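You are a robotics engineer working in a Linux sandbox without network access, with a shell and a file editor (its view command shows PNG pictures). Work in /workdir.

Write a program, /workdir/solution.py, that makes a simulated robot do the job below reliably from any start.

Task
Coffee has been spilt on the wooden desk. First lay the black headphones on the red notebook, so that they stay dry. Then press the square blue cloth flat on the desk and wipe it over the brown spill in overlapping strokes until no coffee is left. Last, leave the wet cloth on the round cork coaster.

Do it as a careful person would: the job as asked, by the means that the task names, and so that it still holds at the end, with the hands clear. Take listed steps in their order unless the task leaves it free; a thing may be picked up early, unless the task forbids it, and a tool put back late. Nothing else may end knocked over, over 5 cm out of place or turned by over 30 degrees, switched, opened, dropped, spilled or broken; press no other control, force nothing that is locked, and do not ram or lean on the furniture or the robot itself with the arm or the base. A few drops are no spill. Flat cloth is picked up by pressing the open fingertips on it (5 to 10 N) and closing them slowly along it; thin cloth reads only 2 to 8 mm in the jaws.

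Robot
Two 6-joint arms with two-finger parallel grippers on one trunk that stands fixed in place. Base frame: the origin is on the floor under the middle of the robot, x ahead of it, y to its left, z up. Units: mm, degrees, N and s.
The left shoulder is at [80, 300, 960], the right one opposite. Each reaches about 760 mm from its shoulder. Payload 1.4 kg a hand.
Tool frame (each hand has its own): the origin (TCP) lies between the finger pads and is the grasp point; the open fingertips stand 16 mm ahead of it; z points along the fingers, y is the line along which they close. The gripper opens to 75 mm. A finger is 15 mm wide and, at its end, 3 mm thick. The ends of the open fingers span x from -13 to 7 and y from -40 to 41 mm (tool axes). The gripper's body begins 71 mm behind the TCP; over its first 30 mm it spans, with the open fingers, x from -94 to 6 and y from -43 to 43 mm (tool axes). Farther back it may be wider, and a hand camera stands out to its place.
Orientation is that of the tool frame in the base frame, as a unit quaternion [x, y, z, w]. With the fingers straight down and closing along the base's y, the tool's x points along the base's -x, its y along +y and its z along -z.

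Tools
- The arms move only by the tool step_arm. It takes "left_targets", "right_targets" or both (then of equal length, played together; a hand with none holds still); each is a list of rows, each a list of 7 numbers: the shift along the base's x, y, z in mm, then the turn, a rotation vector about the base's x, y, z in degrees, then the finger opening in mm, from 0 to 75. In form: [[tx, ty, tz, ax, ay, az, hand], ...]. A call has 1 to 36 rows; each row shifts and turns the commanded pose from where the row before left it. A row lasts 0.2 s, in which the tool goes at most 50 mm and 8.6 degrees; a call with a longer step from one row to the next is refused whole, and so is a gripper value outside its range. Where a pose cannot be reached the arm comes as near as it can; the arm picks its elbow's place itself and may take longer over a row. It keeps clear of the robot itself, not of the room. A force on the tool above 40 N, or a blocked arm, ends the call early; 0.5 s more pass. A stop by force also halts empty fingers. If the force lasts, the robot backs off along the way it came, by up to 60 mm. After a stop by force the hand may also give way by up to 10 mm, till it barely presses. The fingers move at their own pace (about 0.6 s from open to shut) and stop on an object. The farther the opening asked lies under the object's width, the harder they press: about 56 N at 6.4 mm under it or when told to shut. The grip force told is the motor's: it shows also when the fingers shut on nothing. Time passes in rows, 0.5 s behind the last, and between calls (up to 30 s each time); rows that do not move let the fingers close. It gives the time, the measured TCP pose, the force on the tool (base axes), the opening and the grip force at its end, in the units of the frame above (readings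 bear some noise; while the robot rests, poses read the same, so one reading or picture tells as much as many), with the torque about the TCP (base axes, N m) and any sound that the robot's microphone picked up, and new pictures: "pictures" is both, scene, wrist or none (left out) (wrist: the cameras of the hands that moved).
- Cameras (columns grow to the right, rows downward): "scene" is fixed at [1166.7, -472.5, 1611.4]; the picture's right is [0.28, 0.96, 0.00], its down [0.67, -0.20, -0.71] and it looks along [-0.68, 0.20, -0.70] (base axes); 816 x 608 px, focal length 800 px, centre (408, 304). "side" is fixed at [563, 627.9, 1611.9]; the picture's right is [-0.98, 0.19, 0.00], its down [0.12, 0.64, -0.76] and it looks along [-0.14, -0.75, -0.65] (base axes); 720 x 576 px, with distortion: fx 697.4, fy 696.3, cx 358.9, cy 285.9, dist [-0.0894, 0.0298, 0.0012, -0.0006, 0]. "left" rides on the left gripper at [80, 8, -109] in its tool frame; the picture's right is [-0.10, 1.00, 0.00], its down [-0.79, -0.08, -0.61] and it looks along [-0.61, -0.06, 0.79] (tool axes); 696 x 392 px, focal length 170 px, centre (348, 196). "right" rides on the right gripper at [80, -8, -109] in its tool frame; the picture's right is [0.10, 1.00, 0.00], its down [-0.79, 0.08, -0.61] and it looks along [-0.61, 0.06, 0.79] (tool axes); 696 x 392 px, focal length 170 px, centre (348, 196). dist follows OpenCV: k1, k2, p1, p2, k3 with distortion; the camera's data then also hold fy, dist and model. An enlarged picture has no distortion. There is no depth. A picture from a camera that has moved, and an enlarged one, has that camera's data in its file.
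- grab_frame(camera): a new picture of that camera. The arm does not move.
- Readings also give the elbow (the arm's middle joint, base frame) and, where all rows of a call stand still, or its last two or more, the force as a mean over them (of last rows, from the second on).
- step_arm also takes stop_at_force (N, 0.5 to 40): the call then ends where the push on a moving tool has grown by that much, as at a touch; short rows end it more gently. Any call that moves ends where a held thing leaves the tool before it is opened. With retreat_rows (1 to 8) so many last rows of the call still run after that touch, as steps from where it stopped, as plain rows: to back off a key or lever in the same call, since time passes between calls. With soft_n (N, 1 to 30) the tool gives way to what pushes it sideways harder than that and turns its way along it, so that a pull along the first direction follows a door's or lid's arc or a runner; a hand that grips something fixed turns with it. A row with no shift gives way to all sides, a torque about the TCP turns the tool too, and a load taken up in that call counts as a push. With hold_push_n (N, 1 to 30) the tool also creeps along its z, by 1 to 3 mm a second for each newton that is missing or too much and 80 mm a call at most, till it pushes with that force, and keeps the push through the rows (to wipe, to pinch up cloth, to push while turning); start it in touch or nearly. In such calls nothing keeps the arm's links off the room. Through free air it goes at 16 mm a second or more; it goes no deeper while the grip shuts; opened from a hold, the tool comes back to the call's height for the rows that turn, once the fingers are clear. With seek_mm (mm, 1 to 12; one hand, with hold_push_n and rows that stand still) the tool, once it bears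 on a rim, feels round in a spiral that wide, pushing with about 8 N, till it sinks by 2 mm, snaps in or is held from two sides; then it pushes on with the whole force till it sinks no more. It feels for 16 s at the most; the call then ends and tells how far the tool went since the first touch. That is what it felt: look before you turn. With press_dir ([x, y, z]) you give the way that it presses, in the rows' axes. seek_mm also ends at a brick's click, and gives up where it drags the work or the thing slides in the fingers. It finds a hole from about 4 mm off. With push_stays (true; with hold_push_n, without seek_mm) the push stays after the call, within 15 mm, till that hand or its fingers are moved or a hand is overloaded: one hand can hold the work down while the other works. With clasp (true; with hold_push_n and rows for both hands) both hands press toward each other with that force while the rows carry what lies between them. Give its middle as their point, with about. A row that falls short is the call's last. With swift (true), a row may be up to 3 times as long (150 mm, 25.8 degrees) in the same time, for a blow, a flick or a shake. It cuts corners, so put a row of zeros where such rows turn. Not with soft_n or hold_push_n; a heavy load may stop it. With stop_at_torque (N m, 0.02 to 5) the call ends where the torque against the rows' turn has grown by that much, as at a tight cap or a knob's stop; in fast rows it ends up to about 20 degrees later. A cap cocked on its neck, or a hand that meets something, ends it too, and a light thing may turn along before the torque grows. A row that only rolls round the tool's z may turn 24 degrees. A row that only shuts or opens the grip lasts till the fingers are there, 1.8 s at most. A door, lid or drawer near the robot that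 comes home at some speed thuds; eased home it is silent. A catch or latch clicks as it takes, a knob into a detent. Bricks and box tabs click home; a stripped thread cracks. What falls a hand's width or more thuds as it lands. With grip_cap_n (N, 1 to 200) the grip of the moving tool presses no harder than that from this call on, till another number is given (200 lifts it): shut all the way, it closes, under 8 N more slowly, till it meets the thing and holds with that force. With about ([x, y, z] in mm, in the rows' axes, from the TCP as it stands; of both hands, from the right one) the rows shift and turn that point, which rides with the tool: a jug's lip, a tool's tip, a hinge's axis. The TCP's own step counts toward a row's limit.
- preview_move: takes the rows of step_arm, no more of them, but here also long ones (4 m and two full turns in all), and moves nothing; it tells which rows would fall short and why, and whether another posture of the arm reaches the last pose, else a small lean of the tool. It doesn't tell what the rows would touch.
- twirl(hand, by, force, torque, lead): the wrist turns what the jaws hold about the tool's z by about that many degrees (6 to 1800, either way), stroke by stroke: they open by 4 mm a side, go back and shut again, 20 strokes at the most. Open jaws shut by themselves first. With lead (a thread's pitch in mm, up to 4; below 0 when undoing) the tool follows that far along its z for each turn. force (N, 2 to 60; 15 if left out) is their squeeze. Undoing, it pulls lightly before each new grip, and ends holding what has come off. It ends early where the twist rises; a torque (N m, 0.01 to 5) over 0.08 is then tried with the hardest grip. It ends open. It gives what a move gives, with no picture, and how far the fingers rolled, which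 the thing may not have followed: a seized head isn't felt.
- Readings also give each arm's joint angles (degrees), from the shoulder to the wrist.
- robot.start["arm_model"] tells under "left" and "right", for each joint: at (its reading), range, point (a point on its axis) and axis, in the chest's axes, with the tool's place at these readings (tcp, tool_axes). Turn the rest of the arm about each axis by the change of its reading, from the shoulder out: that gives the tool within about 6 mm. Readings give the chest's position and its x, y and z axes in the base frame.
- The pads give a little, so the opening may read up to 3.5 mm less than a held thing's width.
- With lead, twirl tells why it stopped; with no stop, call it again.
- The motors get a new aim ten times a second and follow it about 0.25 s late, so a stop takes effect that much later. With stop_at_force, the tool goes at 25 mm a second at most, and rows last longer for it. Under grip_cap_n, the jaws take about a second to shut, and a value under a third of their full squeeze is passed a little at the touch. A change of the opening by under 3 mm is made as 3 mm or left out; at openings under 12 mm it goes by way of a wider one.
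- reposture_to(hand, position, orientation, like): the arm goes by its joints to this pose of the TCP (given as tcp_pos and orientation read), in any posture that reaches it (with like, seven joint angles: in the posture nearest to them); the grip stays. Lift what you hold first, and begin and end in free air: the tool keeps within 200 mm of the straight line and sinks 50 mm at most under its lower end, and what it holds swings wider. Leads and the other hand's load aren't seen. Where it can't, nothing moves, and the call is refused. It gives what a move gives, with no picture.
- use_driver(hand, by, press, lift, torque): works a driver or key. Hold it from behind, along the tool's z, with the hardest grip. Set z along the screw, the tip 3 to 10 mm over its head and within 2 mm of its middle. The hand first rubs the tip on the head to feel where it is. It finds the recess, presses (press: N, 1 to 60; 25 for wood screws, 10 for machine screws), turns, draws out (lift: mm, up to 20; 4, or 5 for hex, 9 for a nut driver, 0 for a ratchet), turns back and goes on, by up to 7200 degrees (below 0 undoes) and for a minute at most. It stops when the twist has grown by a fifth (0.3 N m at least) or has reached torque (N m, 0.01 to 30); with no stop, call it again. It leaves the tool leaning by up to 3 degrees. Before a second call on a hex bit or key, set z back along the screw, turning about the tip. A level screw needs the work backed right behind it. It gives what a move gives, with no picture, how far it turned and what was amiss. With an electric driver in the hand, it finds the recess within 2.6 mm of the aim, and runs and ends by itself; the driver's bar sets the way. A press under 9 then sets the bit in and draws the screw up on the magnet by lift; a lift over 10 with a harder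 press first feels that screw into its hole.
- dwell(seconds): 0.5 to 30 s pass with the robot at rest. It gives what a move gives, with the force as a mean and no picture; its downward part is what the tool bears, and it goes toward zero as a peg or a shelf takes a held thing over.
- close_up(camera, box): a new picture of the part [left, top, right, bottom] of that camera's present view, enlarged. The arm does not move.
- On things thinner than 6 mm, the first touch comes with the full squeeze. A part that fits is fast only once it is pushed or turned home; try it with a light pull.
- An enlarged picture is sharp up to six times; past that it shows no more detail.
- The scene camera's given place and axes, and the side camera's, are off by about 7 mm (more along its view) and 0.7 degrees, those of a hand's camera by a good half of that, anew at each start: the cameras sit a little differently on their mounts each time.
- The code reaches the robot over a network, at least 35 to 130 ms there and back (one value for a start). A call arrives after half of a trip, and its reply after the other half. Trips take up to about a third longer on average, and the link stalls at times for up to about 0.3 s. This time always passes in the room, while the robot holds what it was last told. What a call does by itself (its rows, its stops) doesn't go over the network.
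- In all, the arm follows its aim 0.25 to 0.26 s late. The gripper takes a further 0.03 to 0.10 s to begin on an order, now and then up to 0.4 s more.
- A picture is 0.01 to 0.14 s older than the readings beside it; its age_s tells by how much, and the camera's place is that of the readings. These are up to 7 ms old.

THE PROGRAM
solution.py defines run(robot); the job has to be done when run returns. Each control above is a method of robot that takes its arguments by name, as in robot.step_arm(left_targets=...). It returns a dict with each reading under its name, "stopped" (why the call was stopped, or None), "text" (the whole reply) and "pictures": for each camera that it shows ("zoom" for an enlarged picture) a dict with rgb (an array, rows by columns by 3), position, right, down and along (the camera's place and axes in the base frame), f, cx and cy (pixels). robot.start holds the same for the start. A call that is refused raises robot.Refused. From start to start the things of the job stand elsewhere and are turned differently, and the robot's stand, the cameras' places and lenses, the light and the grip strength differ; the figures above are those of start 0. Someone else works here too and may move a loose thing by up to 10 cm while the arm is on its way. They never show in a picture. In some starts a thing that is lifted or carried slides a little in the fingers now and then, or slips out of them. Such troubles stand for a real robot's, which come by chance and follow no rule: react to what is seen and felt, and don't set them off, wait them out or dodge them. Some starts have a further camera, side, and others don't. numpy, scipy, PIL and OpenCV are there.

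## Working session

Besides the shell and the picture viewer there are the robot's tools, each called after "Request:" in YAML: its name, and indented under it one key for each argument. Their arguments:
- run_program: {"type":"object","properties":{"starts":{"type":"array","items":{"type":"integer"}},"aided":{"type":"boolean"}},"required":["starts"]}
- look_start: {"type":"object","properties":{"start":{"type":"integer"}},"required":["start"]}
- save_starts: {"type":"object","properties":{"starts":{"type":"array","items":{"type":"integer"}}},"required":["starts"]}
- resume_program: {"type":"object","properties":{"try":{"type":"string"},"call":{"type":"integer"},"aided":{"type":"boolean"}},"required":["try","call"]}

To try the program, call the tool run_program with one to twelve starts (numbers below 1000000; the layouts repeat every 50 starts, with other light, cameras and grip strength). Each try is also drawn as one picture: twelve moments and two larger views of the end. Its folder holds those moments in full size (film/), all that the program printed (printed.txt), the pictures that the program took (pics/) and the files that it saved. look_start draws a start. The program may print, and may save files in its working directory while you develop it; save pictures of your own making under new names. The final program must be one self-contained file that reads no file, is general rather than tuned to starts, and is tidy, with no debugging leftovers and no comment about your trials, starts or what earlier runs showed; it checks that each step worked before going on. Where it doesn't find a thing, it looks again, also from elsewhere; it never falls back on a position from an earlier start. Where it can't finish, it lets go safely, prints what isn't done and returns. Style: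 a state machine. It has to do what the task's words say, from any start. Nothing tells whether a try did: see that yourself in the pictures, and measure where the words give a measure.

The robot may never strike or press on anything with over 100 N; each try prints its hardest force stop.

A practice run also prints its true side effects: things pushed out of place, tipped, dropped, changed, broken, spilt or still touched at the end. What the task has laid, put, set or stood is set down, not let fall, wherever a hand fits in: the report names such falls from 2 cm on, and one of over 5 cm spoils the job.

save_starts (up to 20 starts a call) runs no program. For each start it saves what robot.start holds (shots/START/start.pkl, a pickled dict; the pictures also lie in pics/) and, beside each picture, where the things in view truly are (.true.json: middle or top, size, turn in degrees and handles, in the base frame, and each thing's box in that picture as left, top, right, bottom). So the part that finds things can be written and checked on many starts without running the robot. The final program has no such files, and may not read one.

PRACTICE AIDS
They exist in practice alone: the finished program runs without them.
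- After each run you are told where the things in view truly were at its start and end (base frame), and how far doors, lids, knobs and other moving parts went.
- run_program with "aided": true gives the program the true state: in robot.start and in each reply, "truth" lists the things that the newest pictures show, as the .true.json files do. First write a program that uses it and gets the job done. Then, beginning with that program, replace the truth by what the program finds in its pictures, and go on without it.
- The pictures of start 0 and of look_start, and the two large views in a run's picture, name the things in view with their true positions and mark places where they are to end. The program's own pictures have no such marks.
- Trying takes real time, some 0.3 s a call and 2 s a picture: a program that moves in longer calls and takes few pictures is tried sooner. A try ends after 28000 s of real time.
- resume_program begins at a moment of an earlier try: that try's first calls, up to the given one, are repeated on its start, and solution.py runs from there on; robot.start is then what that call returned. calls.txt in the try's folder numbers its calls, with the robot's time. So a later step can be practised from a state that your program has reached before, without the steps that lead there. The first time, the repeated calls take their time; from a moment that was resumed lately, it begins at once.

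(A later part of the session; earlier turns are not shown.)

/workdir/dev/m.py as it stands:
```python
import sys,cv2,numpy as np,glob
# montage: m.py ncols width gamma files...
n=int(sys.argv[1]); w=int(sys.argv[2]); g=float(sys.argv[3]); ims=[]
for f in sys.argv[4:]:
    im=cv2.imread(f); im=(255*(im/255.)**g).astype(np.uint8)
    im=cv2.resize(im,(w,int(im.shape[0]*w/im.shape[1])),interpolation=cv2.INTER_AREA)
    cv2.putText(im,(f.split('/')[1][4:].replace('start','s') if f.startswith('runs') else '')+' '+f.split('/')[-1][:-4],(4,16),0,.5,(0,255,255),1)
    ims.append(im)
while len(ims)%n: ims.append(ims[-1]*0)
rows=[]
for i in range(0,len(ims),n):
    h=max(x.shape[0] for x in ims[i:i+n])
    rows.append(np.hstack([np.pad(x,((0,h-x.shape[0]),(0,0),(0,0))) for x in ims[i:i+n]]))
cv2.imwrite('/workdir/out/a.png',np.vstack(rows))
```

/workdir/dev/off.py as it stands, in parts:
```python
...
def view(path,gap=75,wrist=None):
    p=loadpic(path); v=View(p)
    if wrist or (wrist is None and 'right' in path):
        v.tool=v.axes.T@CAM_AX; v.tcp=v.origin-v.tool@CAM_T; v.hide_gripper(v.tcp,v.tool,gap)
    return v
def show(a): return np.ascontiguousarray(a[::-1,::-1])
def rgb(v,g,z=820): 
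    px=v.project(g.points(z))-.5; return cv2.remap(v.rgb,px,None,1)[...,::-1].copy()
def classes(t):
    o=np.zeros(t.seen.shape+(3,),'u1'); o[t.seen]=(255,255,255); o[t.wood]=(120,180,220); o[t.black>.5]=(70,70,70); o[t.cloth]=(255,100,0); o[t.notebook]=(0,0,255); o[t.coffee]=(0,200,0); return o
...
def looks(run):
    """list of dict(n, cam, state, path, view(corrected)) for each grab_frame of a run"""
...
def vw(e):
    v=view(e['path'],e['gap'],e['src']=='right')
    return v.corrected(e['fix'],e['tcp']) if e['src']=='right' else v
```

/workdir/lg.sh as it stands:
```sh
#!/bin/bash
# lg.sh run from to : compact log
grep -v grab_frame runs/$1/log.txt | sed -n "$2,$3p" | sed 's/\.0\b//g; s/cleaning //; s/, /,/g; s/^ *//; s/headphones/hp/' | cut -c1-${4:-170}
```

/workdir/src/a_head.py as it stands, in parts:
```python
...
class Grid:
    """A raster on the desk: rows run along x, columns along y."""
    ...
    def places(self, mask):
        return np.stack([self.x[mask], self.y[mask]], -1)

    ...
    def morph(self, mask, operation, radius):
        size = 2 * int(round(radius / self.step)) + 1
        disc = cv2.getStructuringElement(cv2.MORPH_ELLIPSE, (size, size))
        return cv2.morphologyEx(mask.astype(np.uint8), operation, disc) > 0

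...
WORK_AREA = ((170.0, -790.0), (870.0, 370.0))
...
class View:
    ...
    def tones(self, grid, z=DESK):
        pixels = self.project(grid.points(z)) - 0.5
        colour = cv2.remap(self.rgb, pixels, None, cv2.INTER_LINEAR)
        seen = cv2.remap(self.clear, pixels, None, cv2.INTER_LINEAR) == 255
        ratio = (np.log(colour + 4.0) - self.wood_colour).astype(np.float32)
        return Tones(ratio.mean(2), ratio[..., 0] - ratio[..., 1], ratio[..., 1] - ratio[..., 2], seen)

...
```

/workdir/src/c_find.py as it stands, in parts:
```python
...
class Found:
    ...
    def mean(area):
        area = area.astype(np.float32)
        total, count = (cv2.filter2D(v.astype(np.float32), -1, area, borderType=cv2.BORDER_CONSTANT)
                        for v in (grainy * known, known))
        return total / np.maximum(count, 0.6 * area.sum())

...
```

```bash
cd /workdir; ./lg.sh 012_start0 1 60 150; python dev/m.py 4 420 0.8 $(for s in 1 3 8 10 14 18 20; do ls runs/012_start$s/pics/*zoom.png; done)
```

```text
STATE survey
1 t=0.8 n=1 d=[-16,10,-19] o=75 -> [291,310,995] yaw=-0 lean=[-0.1,0.5] F=[7,-1,2] gap=75.1  
TRUE hp [721,-445,862] yaw=-90 tilt=3 z=[814,910]
TRUE notebook [651,-230,826] yaw=101 tilt=0 z=[820,833]
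TRUE cloth [423,98,821] z=822 open=1
TRUE coaster [505,-412,823] yaw=-52 tilt=0 z=[820,826]
2 t=2.8 n=7 d=[-111,180,0] o=75 -> [174,490,995] yaw=-0 lean=[-0.2,0.5] F=[-2,-3,-3] gap=75.1  
3 t=3.9 n=2 d=[8,34,-11] o=75 -> [190,-491,999] yaw=0 lean=[-0.5,0.1] F=[3,-3,3] gap=75.1  
5 t=5.8 n=6 d=[170,31,51] o=75 -> [356,-459,1051] yaw=0 lean=[15.6,-0.4] F=[-6,2,-4] gap=75.1  
fix [-2.6,-6.1,-2.7,-10,-7.1,5.5] (314,344)
find_notebook: [644,-228] h=10 s=0.75
find_spill: [474.3,-174.8] h=0 s=4792.00
find_cloth: [432.6,102.2] h=0 s=39699.00
find_coaster: [506,-408] h=0 s=1.20
find_hp: None
7 t=9.7 n=11 d=[94,356,-52] o=75 -> [441,-111,1005] yaw=-59 lean=[18.9,9.3] F=[-5,-2,-2] gap=75.1  
fix [2.7,-6.1,-2.5,-0.4,15,9] (176,192)
find_hp: [701,-467] h=-82 s=0.63
find_hp: [697,-465.5] h=-82 s=0.63
STATE grasp_hp
10 t=13.7 n=12 d=[167,-272,-92] o=58 -> [622,-358,925] yaw=12 lean=[45.1,-11] F=[0,1,3] gap=58.8  
11 t=14.7 n=2 d=[-5,-3,-9] o=58 -> [615,-362,912] yaw=15 lean=[42.5,-4.8] F=[-6,1,-1] gap=58.8  
fix [1.1,-6.3,-1.7,-6.7,1.6,17.8] (21,23)
find_hp: None
13 t=16 n=1 d=[-15,2,14] o=58 -> [598,-374,926] yaw=17 lean=[42.5,-5.2] F=[7,0,0] gap=58.8  
14 t=18.4 n=9 d=[-238,-86,124] o=75 -> [358,-458,1048] yaw=1 lean=[18.4,1.2] F=[-4,0,-4] gap=74.7  
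fix [-2.4,-6.2,-2.6,-8.8,-6.1,3.5] (325,354)
find_hp: None
17 t=22.1 n=11 d=[84,355,-28] o=75 -> [434,-114,1013] yaw=-59 lean=[18.9,9.8] F=[-6,-2,-3] gap=74.7  
18 t=23.1 n=1 d=[6,4,-8] o=75 -> [445,-110,1009] yaw=-61 lean=[14.2,7.2] F=[2,1,2] gap=74.7  
fix [2.6,-6.2,-2.7,0.9,14.8,6.1] (180,190)
find_hp: [701,-467] h=-82 s=0.63
find_hp: [697,-465.5] h=-82 s=0.62
21 t=27 n=12 d=[163,-272,-95] o=58 -> [618,-360,918] yaw=12 lean=[45.1,-13] F=[1,1,3] gap=57.7  
fix [2.4,-7.2,-2.3,-4.7,3.1,16.1] (19,23)
find_hp: None
23 t=29.9 n=9 d=[-253,-89,122] o=75 -> [360,-458,1042] yaw=3 lean=[18.5,1.6] F=[-1,1,-2] gap=74.7  
fix [-2.4,-6.2,-2.6,-8.6,-5.8,3.5] (329,354)
find_hp: None
26 t=33.4 n=11 d=[84,357,-24] o=75 -> [435,-113,1008] yaw=-59 lean=[19.7,10.1] F=[-4,-3,-2] gap=74.7  
fix [2.7,-6.1,-2.5,-0.1,14.8,9.3] (181,194)
find_hp: [701,-467] h=-82 s=0.63
find_hp: [697,-465.5] h=-82 s=0.63
29 t=37.3 n=12 d=[173,-269,-97] o=58 -> [620,-359,921] yaw=12 lean=[45,-12.1] F=[-4,-1,1] gap=57.7  
30 t=38.4 n=2 d=[-3,-3,-5] o=58 -> [617,-361,915] yaw=16 lean=[42.8,-4.4] F=[0,1,0] gap=57.7  
fix [1.2,-6.5,-1.5,-5.8,1.9,16.8] (23,25)
find_hp: None
32 t=39.6 n=1 d=[-14,1,12] o=58 -> [600,-373,924] yaw=18 lean=[42.7,-4.8] F=[8,0,0] gap=57.7  
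33 t=42 n=9 d=[-240,-87,126] o=75 -> [359,-460,1051] yaw=1 lean=[18.1,0.9] F=[4,0,0] gap=74.7  
fix [-2.4,-6.1,-2.5,-8.8,-5.8,3.7] (326,355)
find_hp: None
36 t=45.5 n=11 d=[84,357,-33] o=75 -> [434,-112,1010] yaw=-58 lean=[19,9.8] F=[-6,-2,-3] gap=74.7  
37 t=46.6 n=2 d=[6,2,-5] o=75 -> [444,-109,1007] yaw=-61 lean=[14,6.8] F=[-9,-4,-5] gap=74.7  
fix [2.7,-6.2,-2.7,0.4,14.8,5.7] (178,188)
find_hp: [701,-467] h=-82 s=0.63
find_hp: [697,-465.5] h=-82 s=0.63
40 t=50.5 n=12 d=[164,-273,-93] o=58 -> [617,-360,922] yaw=12 lean=[45.2,-12.2] F=[0,0,3] gap=57.7  
41 t=51.5 n=2 d=[0,-1,-5] o=58 -> [616,-361,912] yaw=16 lean=[42.8,-4.9] F=[-10,2,-2] gap=57.7  
fix [1.4,-6.4,-1.7,-6.3,1.5,17.6] (21,24)
find_hp: None
```

View /workdir/out/a.png

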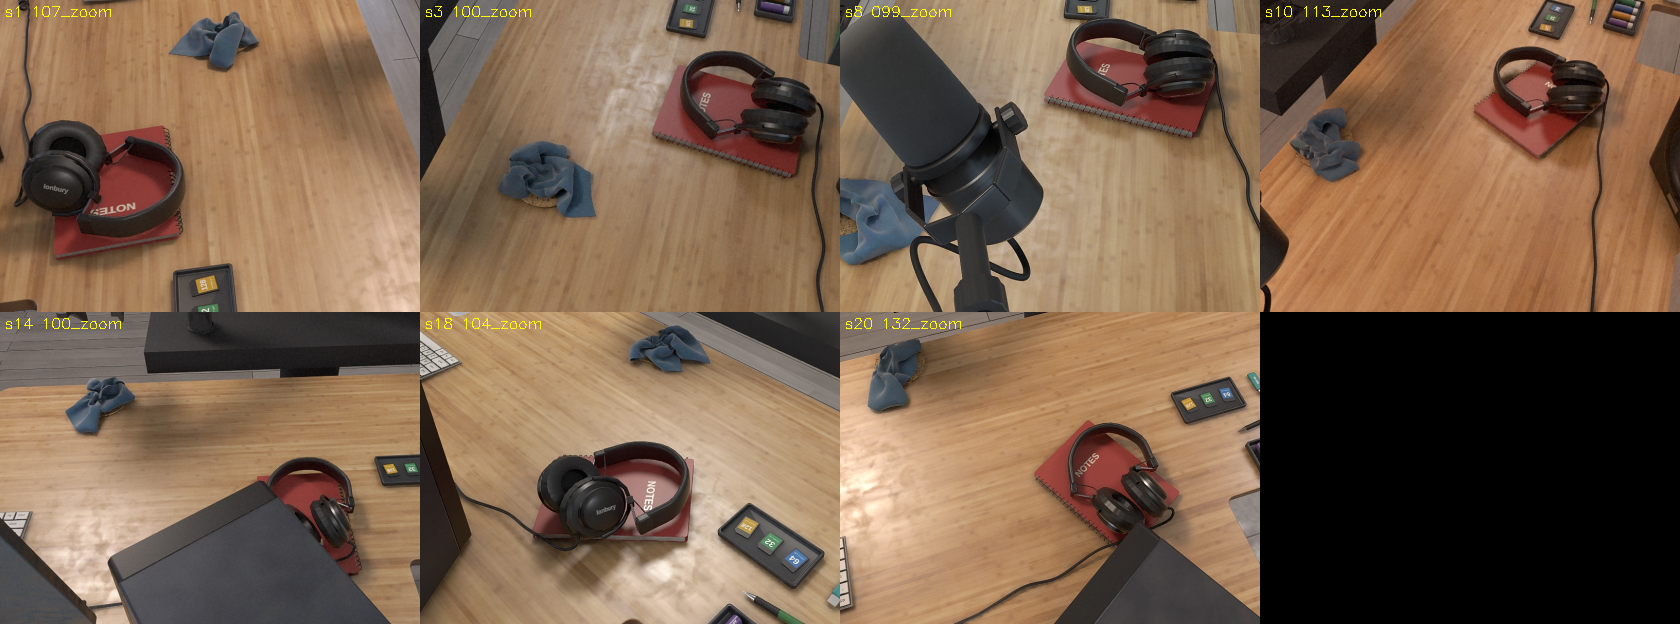

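```bash
cd /workdir; for s in 10 14; do echo == $s; ./lg.sh 012_start$s 1 400 140 | awk '/STATE lay_hp/{p=1} /STATE take_cloth/{if(p)exit} p' | grep -v "^fix\|find_n" | sed 's/ F=\[[^]]*\]//' ; done; grep -c "out of reach" runs/012*/log.txt; grep OTHER runs/012*/log.txt | cut -c1-150 | awk '{print $1,$3,$4}' | sort | uniq -c | sort -rn | head
```

```text
== 10
STATE lay_hp
13 t=21.2 n=6 d=[6,0,44] o=0 -> [580,-447,872] yaw=90 lean=[9,-2.6] gap=8.7  
TRUE hp [660,-438,899] yaw=-87 tilt=9 z=[840,958]
14 t=22.4 n=3 d=[7,-1,18] o=0 -> [585,-447,882] yaw=90 lean=[10.2,-2.8] gap=8.7  
TRUE hp [664,-439,910] yaw=-87 tilt=10 z=[849,971]
15 t=23.5 n=2 d=[2,-1,8] o=0 -> [589,-448,891] yaw=90 lean=[11.8,-3.2] gap=8.7  
TRUE hp [668,-440,922] yaw=-87 tilt=11 z=[857,986]
16 t=26.1 n=16 d=[-79,230,-1] o=0 -> [566,-347,909] yaw=89 lean=[10.7,-2.7] gap=0  STOP stopped in row 8 (right hand): the held th
TEXT stopped in row 8 (right hand): the held thing left the tool; the commanded pose is now the measured one
TRUE hp [648,-380,868] yaw=-91 tilt=11 z=[804,931]
STATE recover
17 t=28.3 n=6 d=[0,0,0] o=45 -> [566,-347,909] yaw=89 lean=[10.7,-2.7] gap=44.9  
18 t=29.7 n=4 d=[-9,2,46] o=45 -> [558,-347,943] yaw=89 lean=[9.4,-2.8] gap=44.9  
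STATE check_hp
find_hp: [662.5,-384.5] h=-4 s=0.66
find_hp: [662.5,-383] h=-2 s=0.72
STATE grasp_hp
21 t=31.4 n=1 d=[3,-31,-3] o=58 -> [559,-378,955] yaw=88 lean=[10.9,-1.7] gap=58  
22 t=32.2 n=1 d=[0,-1,-16] o=58 -> [560,-379,941] yaw=88 lean=[8.7,-1.4] gap=58  
find_hp: [661,-384] h=-8 s=0.69
find_hp: [661,-381] h=-6 s=0.69
24 t=34.3 n=4 d=[1,7,-46] o=58 -> [561,-373,897] yaw=84 lean=[3.1,-0.7] gap=58  
find_hp: [661,-383.5] h=-8 s=0.62
find_hp: [661,-380.5] h=-8 s=0.60
26 t=37.4 n=10 d=[2,4,-46] o=58 -> [564,-371,852] yaw=84 lean=[3.2,-0.3] gap=58 [16] 
27 t=41.3 n=12 d=[0,0,0] o=0 -> [553,-370,837] yaw=83 lean=[-0.1,0.1] gap=13  
TRUE hp [637,-354,876] yaw=-80 tilt=1 z=[833,919]
STATE lay_hp
28 t=43.3 n=7 d=[11,-1,53] o=0 -> [562,-370,880] yaw=84 lean=[1.8,0.1] gap=13  
TRUE hp [644,-354,922] yaw=-79 tilt=2 z=[876,969]
29 t=44.3 n=2 d=[2,-1,10] o=0 -> [563,-370,884] yaw=84 lean=[2.3,-0.3] gap=13  
TRUE hp [645,-354,927] yaw=-79 tilt=3 z=[879,975]
30 t=47.1 n=11 d=[-50,154,6] o=0 -> [517,-221,894] yaw=88 lean=[0.8,-1.2] gap=13  
TRUE hp [600,-195,934] yaw=-75 tilt=2 z=[888,980]
OTHER rechargeable cell [675,102,831] nearest [675,162,831]
OTHER rechargeable cell [675,132,831] nearest [675,162,831]
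31 t=47.9 n=1 d=[-4,5,-4] o=0 -> [513,-218,891] yaw=88 lean=[-0.2,-0.6] gap=13  
TRUE hp [596,-193,931] yaw=-75 tilt=1 z=[887,974]
find_hp: [605.6,-175.2] h=14 s=0.47
held_offset [0,0]
34 t=50.7 n=8 d=[-3,2,-31] o=0 -> [510,-215,861] yaw=89 lean=[-0.1,-0.1] gap=13 [16] 
TRUE hp [592,-190,901] yaw=-75 tilt=1 z=[858,944]
35 t=51.7 n=2 d=[0,0,0] o=0 -> [509,-215,860] yaw=89 lean=[-0.2,-0.2] gap=13.6  
TRUE hp [592,-188,895] yaw=-74 tilt=2 z=[849,942]
36 t=52.7 n=2 d=[0,0,0] o=0 -> [509,-214,860] yaw=89 lean=[-0.1,0.1] gap=17.1  
TRUE hp [594,-187,880] yaw=-74 tilt=10 z=[821,939]
37 t=53.6 n=2 d=[0,0,0] o=0 -> [509,-214,860] yaw=89 lean=[-0.1,0.1] gap=17.4  
TRUE hp [594,-187,880] yaw=-74 tilt=10 z=[821,940]
38 t=54.6 n=1 d=[0,0,0] o=24 -> [515,-212,864] yaw=89 lean=[1.7,0.7] gap=24.4  
TRUE hp [595,-191,878] yaw=-87 tilt=7 z=[823,933]
39 t=56.9 n=6 d=[0,0,0] o=45 -> [515,-212,863] yaw=89 lean=[1.6,0.7] gap=45.2  
TRUE hp [593,-185,875] yaw=-102 tilt=3 z=[827,923]
40 t=59.1 n=8 d=[-3,-1,92] o=45 -> [519,-210,959] yaw=90 lean=[8.4,2.8] gap=45.2  
STATE check_hp
find_hp: [607.5,-189.5] h=-18 s=0.61
find_hp: [609,-193.5] h=-18 s=0.62
== 14
STATE lay_hp
14 t=22.5 n=7 d=[9,0,54] o=0 -> [548,-397,880] yaw=90 lean=[4,-0.8] gap=11.5  
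TRUE hp [664,-383,912] yaw=-83 tilt=4 z=[862,962]
15 t=23.5 n=2 d=[6,-1,11] o=0 -> [555,-398,893] yaw=90 lean=[5.8,-0.9] gap=11.5  
TRUE hp [669,-384,928] yaw=-83 tilt=6 z=[874,982]
16 t=27.6 n=18 d=[-32,273,-1] o=0 -> [524,-134,894] yaw=98 lean=[8.7,2] gap=11.5  
TRUE hp [634,-110,935] yaw=-76 tilt=9 z=[877,993]
OTHER rechargeable cell [675,152,831] nearest [675,182,831]
17 t=28.4 n=1 d=[0,10,-3] o=0 -> [524,-126,893] yaw=99 lean=[8.4,2.7] gap=11.5  
TRUE hp [634,-101,933] yaw=-75 tilt=9 z=[875,990]
find_hp: [611.3,-98] h=6 s=0.43
held_offset [-8,12]
20 t=30.2 n=10 d=[14,-17,-32] o=0 -> [509,-130,872] yaw=97 lean=[5.3,1.2] gap=11.5 [16] STOP stopped in row 4 (right hand): the
TEXT stopped in row 4 (right hand): the force on the tool changed by as much as was asked; the commanded pose now lies on the row's line,as 
TRUE hp [623,-105,904] yaw=-75 tilt=5 z=[852,956]
21 t=31.1 n=2 d=[0,0,0] o=0 -> [510,-129,872] yaw=97 lean=[5.5,1.5] gap=12.6  
TRUE hp [625,-102,899] yaw=-74 tilt=3 z=[852,947]
22 t=32.1 n=2 d=[0,0,0] o=0 -> [510,-129,872] yaw=97 lean=[5.5,1.5] gap=13.3  
TRUE hp [626,-103,898] yaw=-75 tilt=2 z=[852,944]
23 t=33 n=2 d=[0,0,0] o=0 -> [510,-129,872] yaw=97 lean=[5.5,1.5] gap=13.3  
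24 t=33.8 n=1 d=[0,0,0] o=24 -> [518,-126,873] yaw=98 lean=[7.3,2.3] gap=24.1  
TRUE hp [634,-107,875] yaw=-98 tilt=3 z=[827,923]
25 t=35.5 n=6 d=[0,0,0] o=45 -> [523,-125,879] yaw=98 lean=[8.4,2.9] gap=45.1  
26 t=37.3 n=6 d=[-11,-4,76] o=45 -> [512,-128,948] yaw=98 lean=[13.4,5] gap=45.1  
STATE check_hp
find_hp: [610.5,-101.5] h=-18 s=0.62
find_hp: [612,-105.5] h=-14 s=0.62
runs/012_start0/log.txt:0
runs/012_start1/log.txt:0
runs/012_start10/log.txt:0
runs/012_start14/log.txt:0
runs/012_start18/log.txt:0
runs/012_start20/log.txt:0
runs/012_start3/log.txt:0
runs/012_start8/log.txt:0
      3 runs/012_start8/log.txt: rechargeable cell
      3 runs/012_start3/log.txt: rechargeable cell
      2 runs/012_start20/log.txt: rechargeable cell
      2 runs/012_start18/log.txt: rechargeable cell
      2 runs/012_start10/log.txt: rechargeable cell
      1 runs/012_start14/log.txt: rechargeable cell
```

```bash
cd /workdir; cat > dev/hp.py <<'E'
import re,sys,glob
for f in sorted(sum((glob.glob(f'/workdir/runs/{p}_start*/log.txt') for p in sys.argv[1:]),[])):
    L=open(f).read().split('\n'); last=prev=hp=nb=None; out=[]; st=None
    for l in L:
        m=re.match(r'\s+\d+ t=.* o=(\d+) -> \[(.*?)\] yaw=(-?\d+) lean=\[(.*?)\].*gap=([\d.]+)',l)
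        if m: prev,last=last,dict(o=int(m[1]),p=eval(m[2]),yaw=int(m[3]),lean=eval(m[4]),gap=float(m[5]),stop='STOP' in l)
        m=re.match(r'\s+TRUE headphones \[(.*?)\] yaw=(\S+) tilt=(\d+) z=\[(.*?)\]',l)
        if m: hp=(tuple(int(x) for x in eval(m[1])),int(float(m[2])),int(m[3]),int(eval(m[4])[0]))
        m=re.match(r'\s+TRUE notebook \[(.*?)\]',l)
        if m: nb=eval(m[1])
        if l.startswith('STATE'):
            if st=='lay_headphones' and hp: out.append(f"end d=({hp[0][0]-nb[0]:.0f},{hp[0][1]-nb[1]:.0f}) z={hp[0][2]} yaw={hp[1]}" if 'check' in l else 'LOST')
            st=l.split()[1]
            if st=='lay_headphones': out.append(f"\n    grip z={prev['p'][2]}>{last['p'][2]} lean={last['lean'][0]:.0f} gap={last['gap']}"+(f" hpz={hp[0][2]} t={hp[2]} dyaw={hp[1]+90-(last['yaw']-90 if last['yaw']>0 else last['yaw']+90)}" if hp else ''))
        if 'held_offset' in l: out.append(f"| hov z={last['p'][2]} lean={last['lean'][0]:.0f}"+(f" hpz={hp[0][2]} bot={hp[3]} t={hp[2]}" if hp else '')+' off='+l.split('held_offset')[1].replace(' ',''))
    print(f.split('/')[3],*out)
E
python dev/hp.py 012
```

```text
012_start0
012_start1 
    grip z=854>847 lean=16 gap=10.0 hpz=886 t=15 dyaw=3 | hov z=883 lean=17 hpz=923 bot=847 t=17 off=[0.0,-1.5] end d=(8,13) z=875 yaw=-115
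012_start10 
    grip z=850>846 lean=10 gap=9.3 hpz=875 t=8 dyaw=4 LOST 
    grip z=852>837 lean=-0 gap=13.0 hpz=876 t=1 dyaw=17 | hov z=891 lean=-0 hpz=931 bot=887 t=1 off=[0.0,0.0] end d=(1,21) z=875 yaw=-102
012_start14 
    grip z=846>838 lean=3 gap=11.5 hpz=870 t=4 dyaw=7 | hov z=893 lean=8 hpz=933 bot=875 t=9 off=[-8.0,12.0] end d=(-11,2) z=875 yaw=-98
012_start18 
    grip z=852>849 lean=19 gap=10.2 hpz=891 t=18 dyaw=1 | hov z=883 lean=11 hpz=908 bot=836 t=14 off=[-4.0,-12.0] end d=(10,11) z=875 yaw=-110
012_start20 
    grip z=852>850 lean=16 gap=10.4 hpz=887 t=15 dyaw=9 | hov z=883 lean=15 hpz=916 bot=850 t=13 off=[0.0,0.0] end d=(5,12) z=875 yaw=-93
012_start3 
    grip z=854>849 lean=19 gap=9.5 hpz=893 t=19 dyaw=1 | hov z=882 lean=14 hpz=916 bot=843 t=15 off=[1.5,-10.5] end d=(11,13) z=875 yaw=-121
012_start8 
    grip z=849>844 lean=10 gap=10.4 hpz=877 t=9 dyaw=5 | hov z=896 lean=1 hpz=916 bot=871 t=2 off=[0.0,3.0] end d=(10,9) z=879 yaw=-109
```

```bash
cd /workdir; for s in 20 8; do echo == $s; ./lg.sh 012_start$s 1 400 140 | awk '/STATE check_desk/{p=1} p' | grep -v "^fix\|find_n\|find_hp" | sed 's/ F=\[[^]]*\]//; s/ lean=\[[^]]*\]//; s/ h=0//' ; done
```

```text
== 20
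STATE check_desk
57 t=110.1 n=7 d=[83,-199,15] o=75 -> [491,-142,983] yaw=20 gap=75.1  
58 t=110.9 n=1 d=[-4,1,-13] o=75 -> [487,-142,968] yaw=20 gap=75.1  
traces seen=1.00 None
find_cloth: [410.1,77.9] s=29043.00
find_coaster: [340,-450] s=1.02
STATE put_cloth_away
61 t=114.6 n=10 d=[-73,183,-27] o=50 -> [409,44,943] yaw=86 gap=49.6  
find_cloth: [412.7,76.6] s=28665.00
64 t=116.2 n=4 d=[-2,39,-66] o=50 -> [413,78,877] yaw=87 gap=49.6  
66 t=118 n=5 d=[0,-2,-35] o=50 -> [411,77,840] yaw=87 gap=49.6  
TRUE cloth [409,86,825] z=848 open=0.78
67 t=119.7 n=6 d=[0,0,0] o=50 -> [412,77,839] yaw=87 gap=49.6 [7] 
68 t=123.3 n=12 d=[0,0,0] o=0 -> [415,81,838] yaw=87 gap=3 [7] 
TRUE cloth [413,87,826] z=842 open=0.67
69 t=125.9 n=10 d=[-30,0,167] o=0 -> [382,75,964] yaw=23 gap=3  
TRUE cloth [373,90,909] z=962 open=0.21
70 t=127.1 n=3 d=[3,6,41] o=0 -> [384,81,1014] yaw=22 gap=3  
TRUE cloth [376,98,960] z=1014 open=0.21
71 t=132.3 n=23 d=[-44,-401,-9] o=0 -> [341,-316,1005] yaw=-2 gap=3  
TRUE cloth [323,-296,957] z=1011 open=0.18
TRUE cloth [323,-295,957] z=1011 open=0.18
TRUE cloth [323,-294,957] z=1011 open=0.19
find_coaster: [330,-448] s=0.89
74 t=136.1 n=13 d=[-3,-145,-5] o=0 -> [329,-448,1005] yaw=-15 gap=3  
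TRUE cloth [322,-437,951] z=1005 open=0.18
TRUE cloth [321,-436,951] z=1005 open=0.18
TRUE cloth [321,-436,951] z=1005 open=0.19
find_coaster: [332,-458] s=1.27
77 t=141.2 n=20 d=[3,-12,-154] o=0 -> [332,-459,856] yaw=-15 gap=3  
TRUE cloth [328,-436,836] z=859 open=0.31
78 t=143 n=6 d=[0,0,0] o=45 -> [333,-460,855] yaw=-15 gap=44.8  
TRUE cloth [328,-435,835] z=859 open=0.33
79 t=145.2 n=8 d=[0,1,100] o=45 -> [331,-458,947] yaw=-15 gap=44.8  
TRUE cloth [328,-436,835] z=860 open=0.33
STATE check_all
82 t=148.2 n=11 d=[155,317,24] o=75 -> [486,-142,979] yaw=20 gap=72.5  
traces seen=1.00 None
find_cloth: [342.5,-444.5] s=10080.00
find_cloth: [337.7,-440.1] s=11943.00
find_coaster: [306,-492] s=0.75
STATE put_cloth_away
85 t=152.2 n=10 d=[-161,-286,-28] o=50 -> [329,-435,943] yaw=12 gap=49.6  
find_cloth: [337.6,-439.6] s=11961.00
88 t=154 n=4 d=[-4,-5,-73] o=50 -> [324,-434,879] yaw=13 gap=49.6  
90 t=155.8 n=5 d=[-2,0,-37] o=50 -> [322,-435,850] yaw=13 gap=49.6  
TRUE cloth [328,-436,833] z=853 open=0.34
91 t=156.7 n=2 d=[0,1,-8] o=50 -> [322,-436,849] yaw=13 gap=49.6  
TRUE cloth [328,-437,832] z=853 open=0.34
92 t=157.5 n=1 d=[0,2,-7] o=50 -> [323,-436,848] yaw=13 gap=49.6  
TRUE cloth [328,-437,832] z=853 open=0.33
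TRUE coaster [325,-443,823] yaw=74 tilt=0 z=[820,826]
93 t=158.3 n=1 d=[0,2,-6] o=50 -> [323,-436,847] yaw=13 gap=49.6  
TRUE cloth [328,-438,832] z=853 open=0.34
94 t=160.1 n=6 d=[0,0,0] o=50 -> [323,-436,848] yaw=13 gap=49.6 [7] 
TRUE cloth [328,-438,832] z=853 open=0.33
95 t=170.4 n=12 d=[0,0,0] o=0 -> [325,-440,847] yaw=13 gap=5.2 [7] 
TRUE cloth [329,-438,834] z=856 open=0.28
96 t=172.8 n=9 d=[0,0,158] o=0 -> [320,-431,984] yaw=-13 gap=3.3  
TRUE cloth [325,-423,947] z=988 open=0.18
97 t=173.8 n=2 d=[5,-10,21] o=0 -> [325,-438,1007] yaw=-14 gap=3.3  
TRUE cloth [331,-431,971] z=1011 open=0.18
find_coaster: [334,-452] s=1.13
100 t=175.4 n=2 d=[9,-15,-2] o=0 -> [335,-452,1008] yaw=-15 gap=3.3  
TRUE cloth [340,-447,972] z=1012 open=0.18
find_coaster: [332,-454] s=1.17
103 t=180.6 n=20 d=[-3,-2,-156] o=0 -> [335,-456,856] yaw=-15 gap=3.3  
TRUE cloth [340,-448,837] z=862 open=0.24
104 t=182.8 n=6 d=[0,0,0] o=45 -> [334,-456,854] yaw=-15 gap=44.8  
TRUE cloth [338,-455,835] z=858 open=0.28
105 t=184.9 n=8 d=[0,1,101] o=45 -> [332,-454,947] yaw=-15 gap=44.8  
TRUE cloth [338,-454,836] z=859 open=0.28
STATE check_all
108 t=187.8 n=10 d=[154,313,24] o=75 -> [487,-143,979] yaw=19 gap=74.4  
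traces seen=1.00 None
find_cloth: [349.7,-466.9] s=8379.00
find_cloth: [351,-465.6] s=9810.00
find_coaster: None
111 t=192.2 n=13 d=[-298,-339,23] o=75 -> [189,-487,997] yaw=-0 gap=74.4  
== 8
STATE check_desk
53 t=106.1 n=10 d=[45,-213,17] o=75 -> [429,-210,977] yaw=20 gap=74.5  
traces seen=1.00 None
find_cloth: [353.5,12.2] s=26082.00
find_coaster: [278,-504] s=1.13
STATE put_cloth_away
56 t=109.3 n=10 d=[-75,226,-29] o=50 -> [353,10,953] yaw=86 gap=49.7  
find_cloth: [354.6,11.1] s=26838.00
59 t=111 n=4 d=[0,-7,-76] o=50 -> [356,13,869] yaw=87 gap=49.7  
61 t=112.5 n=4 d=[0,-1,-26] o=50 -> [356,13,848] yaw=87 gap=49.7  
62 t=113.3 n=1 d=[-2,-2,-6] o=50 -> [355,11,842] yaw=87 gap=49.7  
TRUE cloth [370,-18,825] z=842 open=0.71
63 t=115.1 n=6 d=[0,0,0] o=50 -> [355,12,834] yaw=87 gap=49.7 [7] 
TRUE cloth [371,-18,825] z=842 open=0.71
64 t=120 n=12 d=[0,0,0] o=0 -> [354,11,836] yaw=86 gap=4.7 [7] STOP stopped in row 11 (right hand): the held thing 
TEXT stopped in row 11 (right hand): the held thing left the tool; the commanded pose is now the measured one
TRUE cloth [368,-15,826] z=849 open=0.64
65 t=122.6 n=10 d=[-30,0,169] o=0 -> [323,13,996] yaw=26 gap=2.2  
TRUE cloth [335,-15,942] z=1002 open=0.22
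66 t=127.6 n=22 d=[-45,-387,9] o=0 -> [279,-376,1010] yaw=-10 gap=2.2  
TRUE cloth [288,-419,958] z=1018 open=0.21
TRUE cloth [288,-416,958] z=1018 open=0.21
find_coaster: [274,-494] s=1.07
69 t=130.8 n=10 d=[4,-110,-3] o=0 -> [274,-491,1005] yaw=-21 gap=2.2  
TRUE cloth [291,-526,954] z=1014 open=0.21
TRUE cloth [292,-523,954] z=1014 open=0.21
TRUE cloth [291,-526,954] z=1014 open=0.21
find_coaster: [276,-502] s=1.06
72 t=136.1 n=20 d=[2,-8,-157] o=0 -> [279,-506,856] yaw=-21 gap=2.2  
TRUE cloth [295,-533,836] z=863 open=0.37
73 t=138.1 n=6 d=[0,0,0] o=45 -> [278,-505,854] yaw=-22 gap=45.4  
TRUE cloth [294,-537,836] z=866 open=0.39
74 t=140.3 n=8 d=[-1,1,101] o=45 -> [277,-502,948] yaw=-22 gap=45.4  
TRUE cloth [294,-537,836] z=870 open=0.38
STATE check_all
77 t=143.2 n=10 d=[150,295,24] o=75 -> [425,-211,978] yaw=20 gap=74.9  
traces seen=1.00 None
find_cloth: [661.5,266.8] s=11700.00
find_cloth: [288.4,-504.4] s=12879.00
find_coaster: None
80 t=147.5 n=11 d=[-244,-284,18] o=75 -> [191,-490,997] yaw=-0 gap=74.9  
```

```bash
cd /workdir/dev; cat > t4.py <<'E'
from off import *
L=looks('012_start8'); E=[e for e in L if e['state']=='check_all']
g=Grid(*WORK_AREA,2.); ims=[]
for e in E[2:4]:
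    v=vw(e); ims.append(np.hstack([show(rgb(v,g)),show(classes(v.tones(g,823)))]))
cv2.imwrite('/workdir/out/a.png',np.vstack(ims))
E
python t4.py
```

```text
(no output)
```

View /workdir/out/a.png

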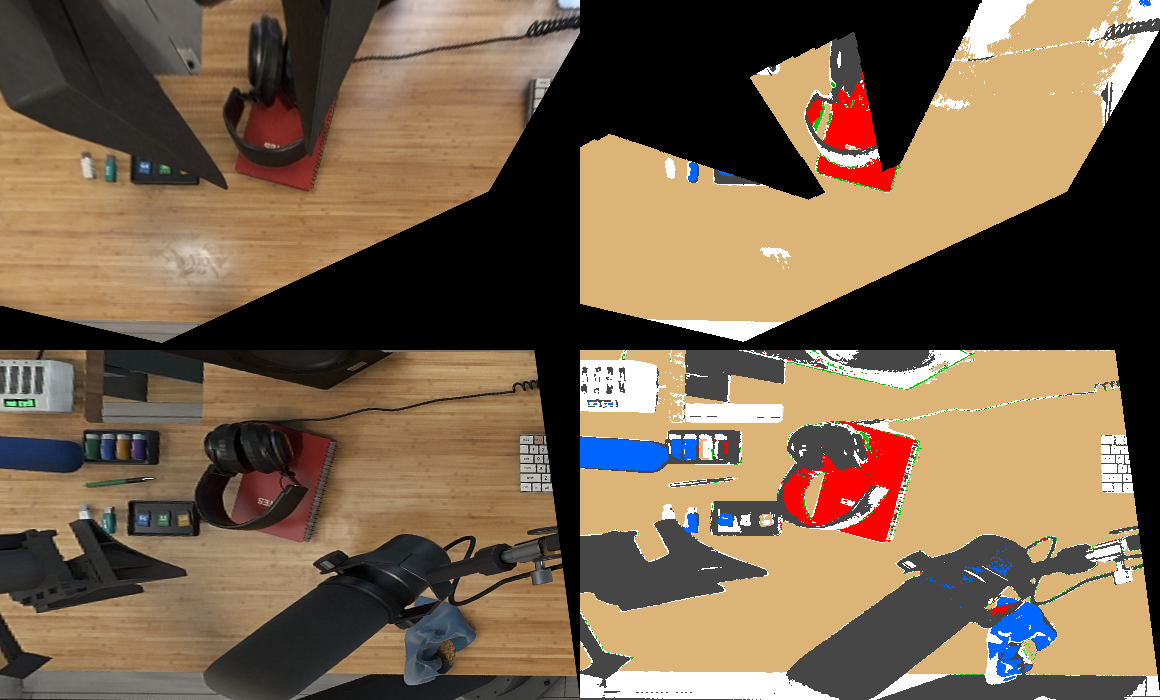

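```bash
cd /workdir/dev; cat > t5.py <<'E'
from off import *
g=Grid(*WORK_AREA,3.)
def blobs(v):
    t=v.tones(g,823); blue=g.morph(g.morph(t.cloth,cv2.MORPH_CLOSE,6),cv2.MORPH_OPEN,12)
    return [(g.places(b).mean(0),b.sum()*9,np.median(t.red[b&t.cloth]),np.median(t.yellow[b&t.cloth]),np.median(t.light[b&t.cloth])) for b in g.blobs(blue,2500)]
R={'dry':[],'other':[],'wet':[]}
for s in range(30):
    for c,a,r,y,l in blobs(view(f'/workdir/shots/{s}/pics/000_scene.png')): R['dry' if c[0]<520 else 'other'].append((s,*c,a,r,y,l))
for s in (1,3,8,10,14,18,20):
    for e in looks(f'012_start{s}'):
        if e['state'] in('check_all','check_desk') and e['cam']!='zoom':
            for c,a,r,y,l in blobs(vw(e)): R['wet' if c[0]<570 else 'other'].append((s,*c,a,r,y,l))
np.set_printoptions(precision=2)
for k,v in R.items():
    v=np.array(v); v=np.c_[v,v[:,5]-v[:,4]]; print(k,len(v)); print(np.percentile(v[:,1:],[0,10,50,90,100],axis=0))
print(np.array(R['other']))
E
python t5.py
```

```text
dry 30
[[  309.54    23.72 33957.      -0.6     -0.65    -0.57    -0.13]
 [  340.56    68.97 37476.9     -0.56    -0.63    -0.49    -0.11]
 [  386.64   105.92 38898.      -0.51    -0.6     -0.38    -0.09]
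 [  432.45   156.18 40475.7     -0.48    -0.57    -0.3     -0.06]
 [  440.08   162.53 42642.      -0.43    -0.56    -0.14    -0.04]]
other 35
[[  585.96  -457.22  3654.      -1.25    -0.9     -0.97    -0.27]
 [  631.37   271.38  4006.8     -0.65    -0.89    -0.89    -0.26]
 [  670.1    306.85  7011.      -0.62    -0.87    -0.82    -0.24]
 [  701.53   335.9   9914.4     -0.55    -0.78    -0.71    -0.22]
 [  846.88   337.75 11700.      -0.55    -0.36    -0.5      0.89]]
wet 41
[[  248.25  -534.29  2790.      -0.54    -0.6     -0.79    -0.12]
 [  283.84  -507.67  5733.      -0.51    -0.58    -0.64    -0.1 ]
 [  349.66  -344.37 10359.      -0.49    -0.57    -0.57    -0.07]
 [  485.96    75.85 26847.      -0.47    -0.53    -0.44    -0.04]
 [  569.68   116.41 30159.      -0.43    -0.49    -0.39    -0.02]]
[[    2.     716.54   333.78  4401.      -0.63    -0.87    -0.87]
 [    3.     700.1    337.73  3744.      -0.63    -0.87    -0.86]
 [    5.     638.64   293.99  8586.      -0.61    -0.84    -0.82]
 [    6.     585.96   278.2  10341.      -0.64    -0.88    -0.61]
 [    6.     846.88  -457.22  7623.      -1.25    -0.36    -0.5 ]
 [    7.     643.7    292.74  8487.      -0.6     -0.85    -0.73]
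 [    8.     659.74   285.51  9882.      -0.65    -0.9     -0.84]
 [    9.     606.22   319.83  6201.      -0.59    -0.81    -0.86]
 [   10.     670.01   299.36  8055.      -0.62    -0.9     -0.76]
 [   11.     594.05   324.67  5427.      -0.64    -0.88    -0.69]
 [   12.     684.26   303.84  7956.      -0.62    -0.85    -0.77]
 [   13.     650.44   312.29  5382.      -0.59    -0.86    -0.8 ]
 [   15.     640.15   300.79  8559.      -0.62    -0.86    -0.82]
 [   16.     642.31   324.92  5346.      -0.6     -0.83    -0.76]
 [   17.     643.4    308.02  7425.      -0.64    -0.89    -0.78]
 [   20.     701.42   321.48  5859.      -0.55    -0.77    -0.86]
 [   22.     628.73   245.7   9936.      -0.63    -0.87    -0.82]
 [   24.     635.34   278.46  6651.      -0.58    -0.8     -0.74]
 [   25.     703.66   329.43  4824.      -0.62    -0.88    -0.57]
 [   27.     698.97   306.85  7011.      -0.62    -0.86    -0.79]
 [   28.     648.96   300.73  7785.      -0.61    -0.86    -0.81]
 [    3.     700.07   337.31  3717.      -0.63    -0.88    -0.96]
 [    3.     700.06   337.65  3654.      -0.62    -0.88    -0.95]
 [    3.     699.84   337.75  3699.      -0.64    -0.89    -0.97]
 [    8.     661.35   266.81 11691.      -0.65    -0.9     -0.84]
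 [    8.     659.68   286.68  9711.      -0.63    -0.87    -0.86]
 [    8.     661.46   266.83 11700.      -0.65    -0.89    -0.84]
 [   10.     670.1    299.18  8055.      -0.62    -0.89    -0.78]
 [   10.     670.13   299.4   8028.      -0.62    -0.87    -0.77]
 [   10.     670.14   298.65  8109.      -0.62    -0.88    -0.78]
 [   20.     701.11   321.66  5823.      -0.55    -0.78    -0.89]
 [   20.     701.5    321.26  5877.      -0.55    -0.8     -0.84]
 [   20.     701.48   321.45  5877.      -0.55    -0.78    -0.89]
 [   20.     701.56   320.95  5931.      -0.56    -0.79    -0.84]
 [   20.     701.3    321.67  5850.      -0.55    -0.78    -0.89]]
```

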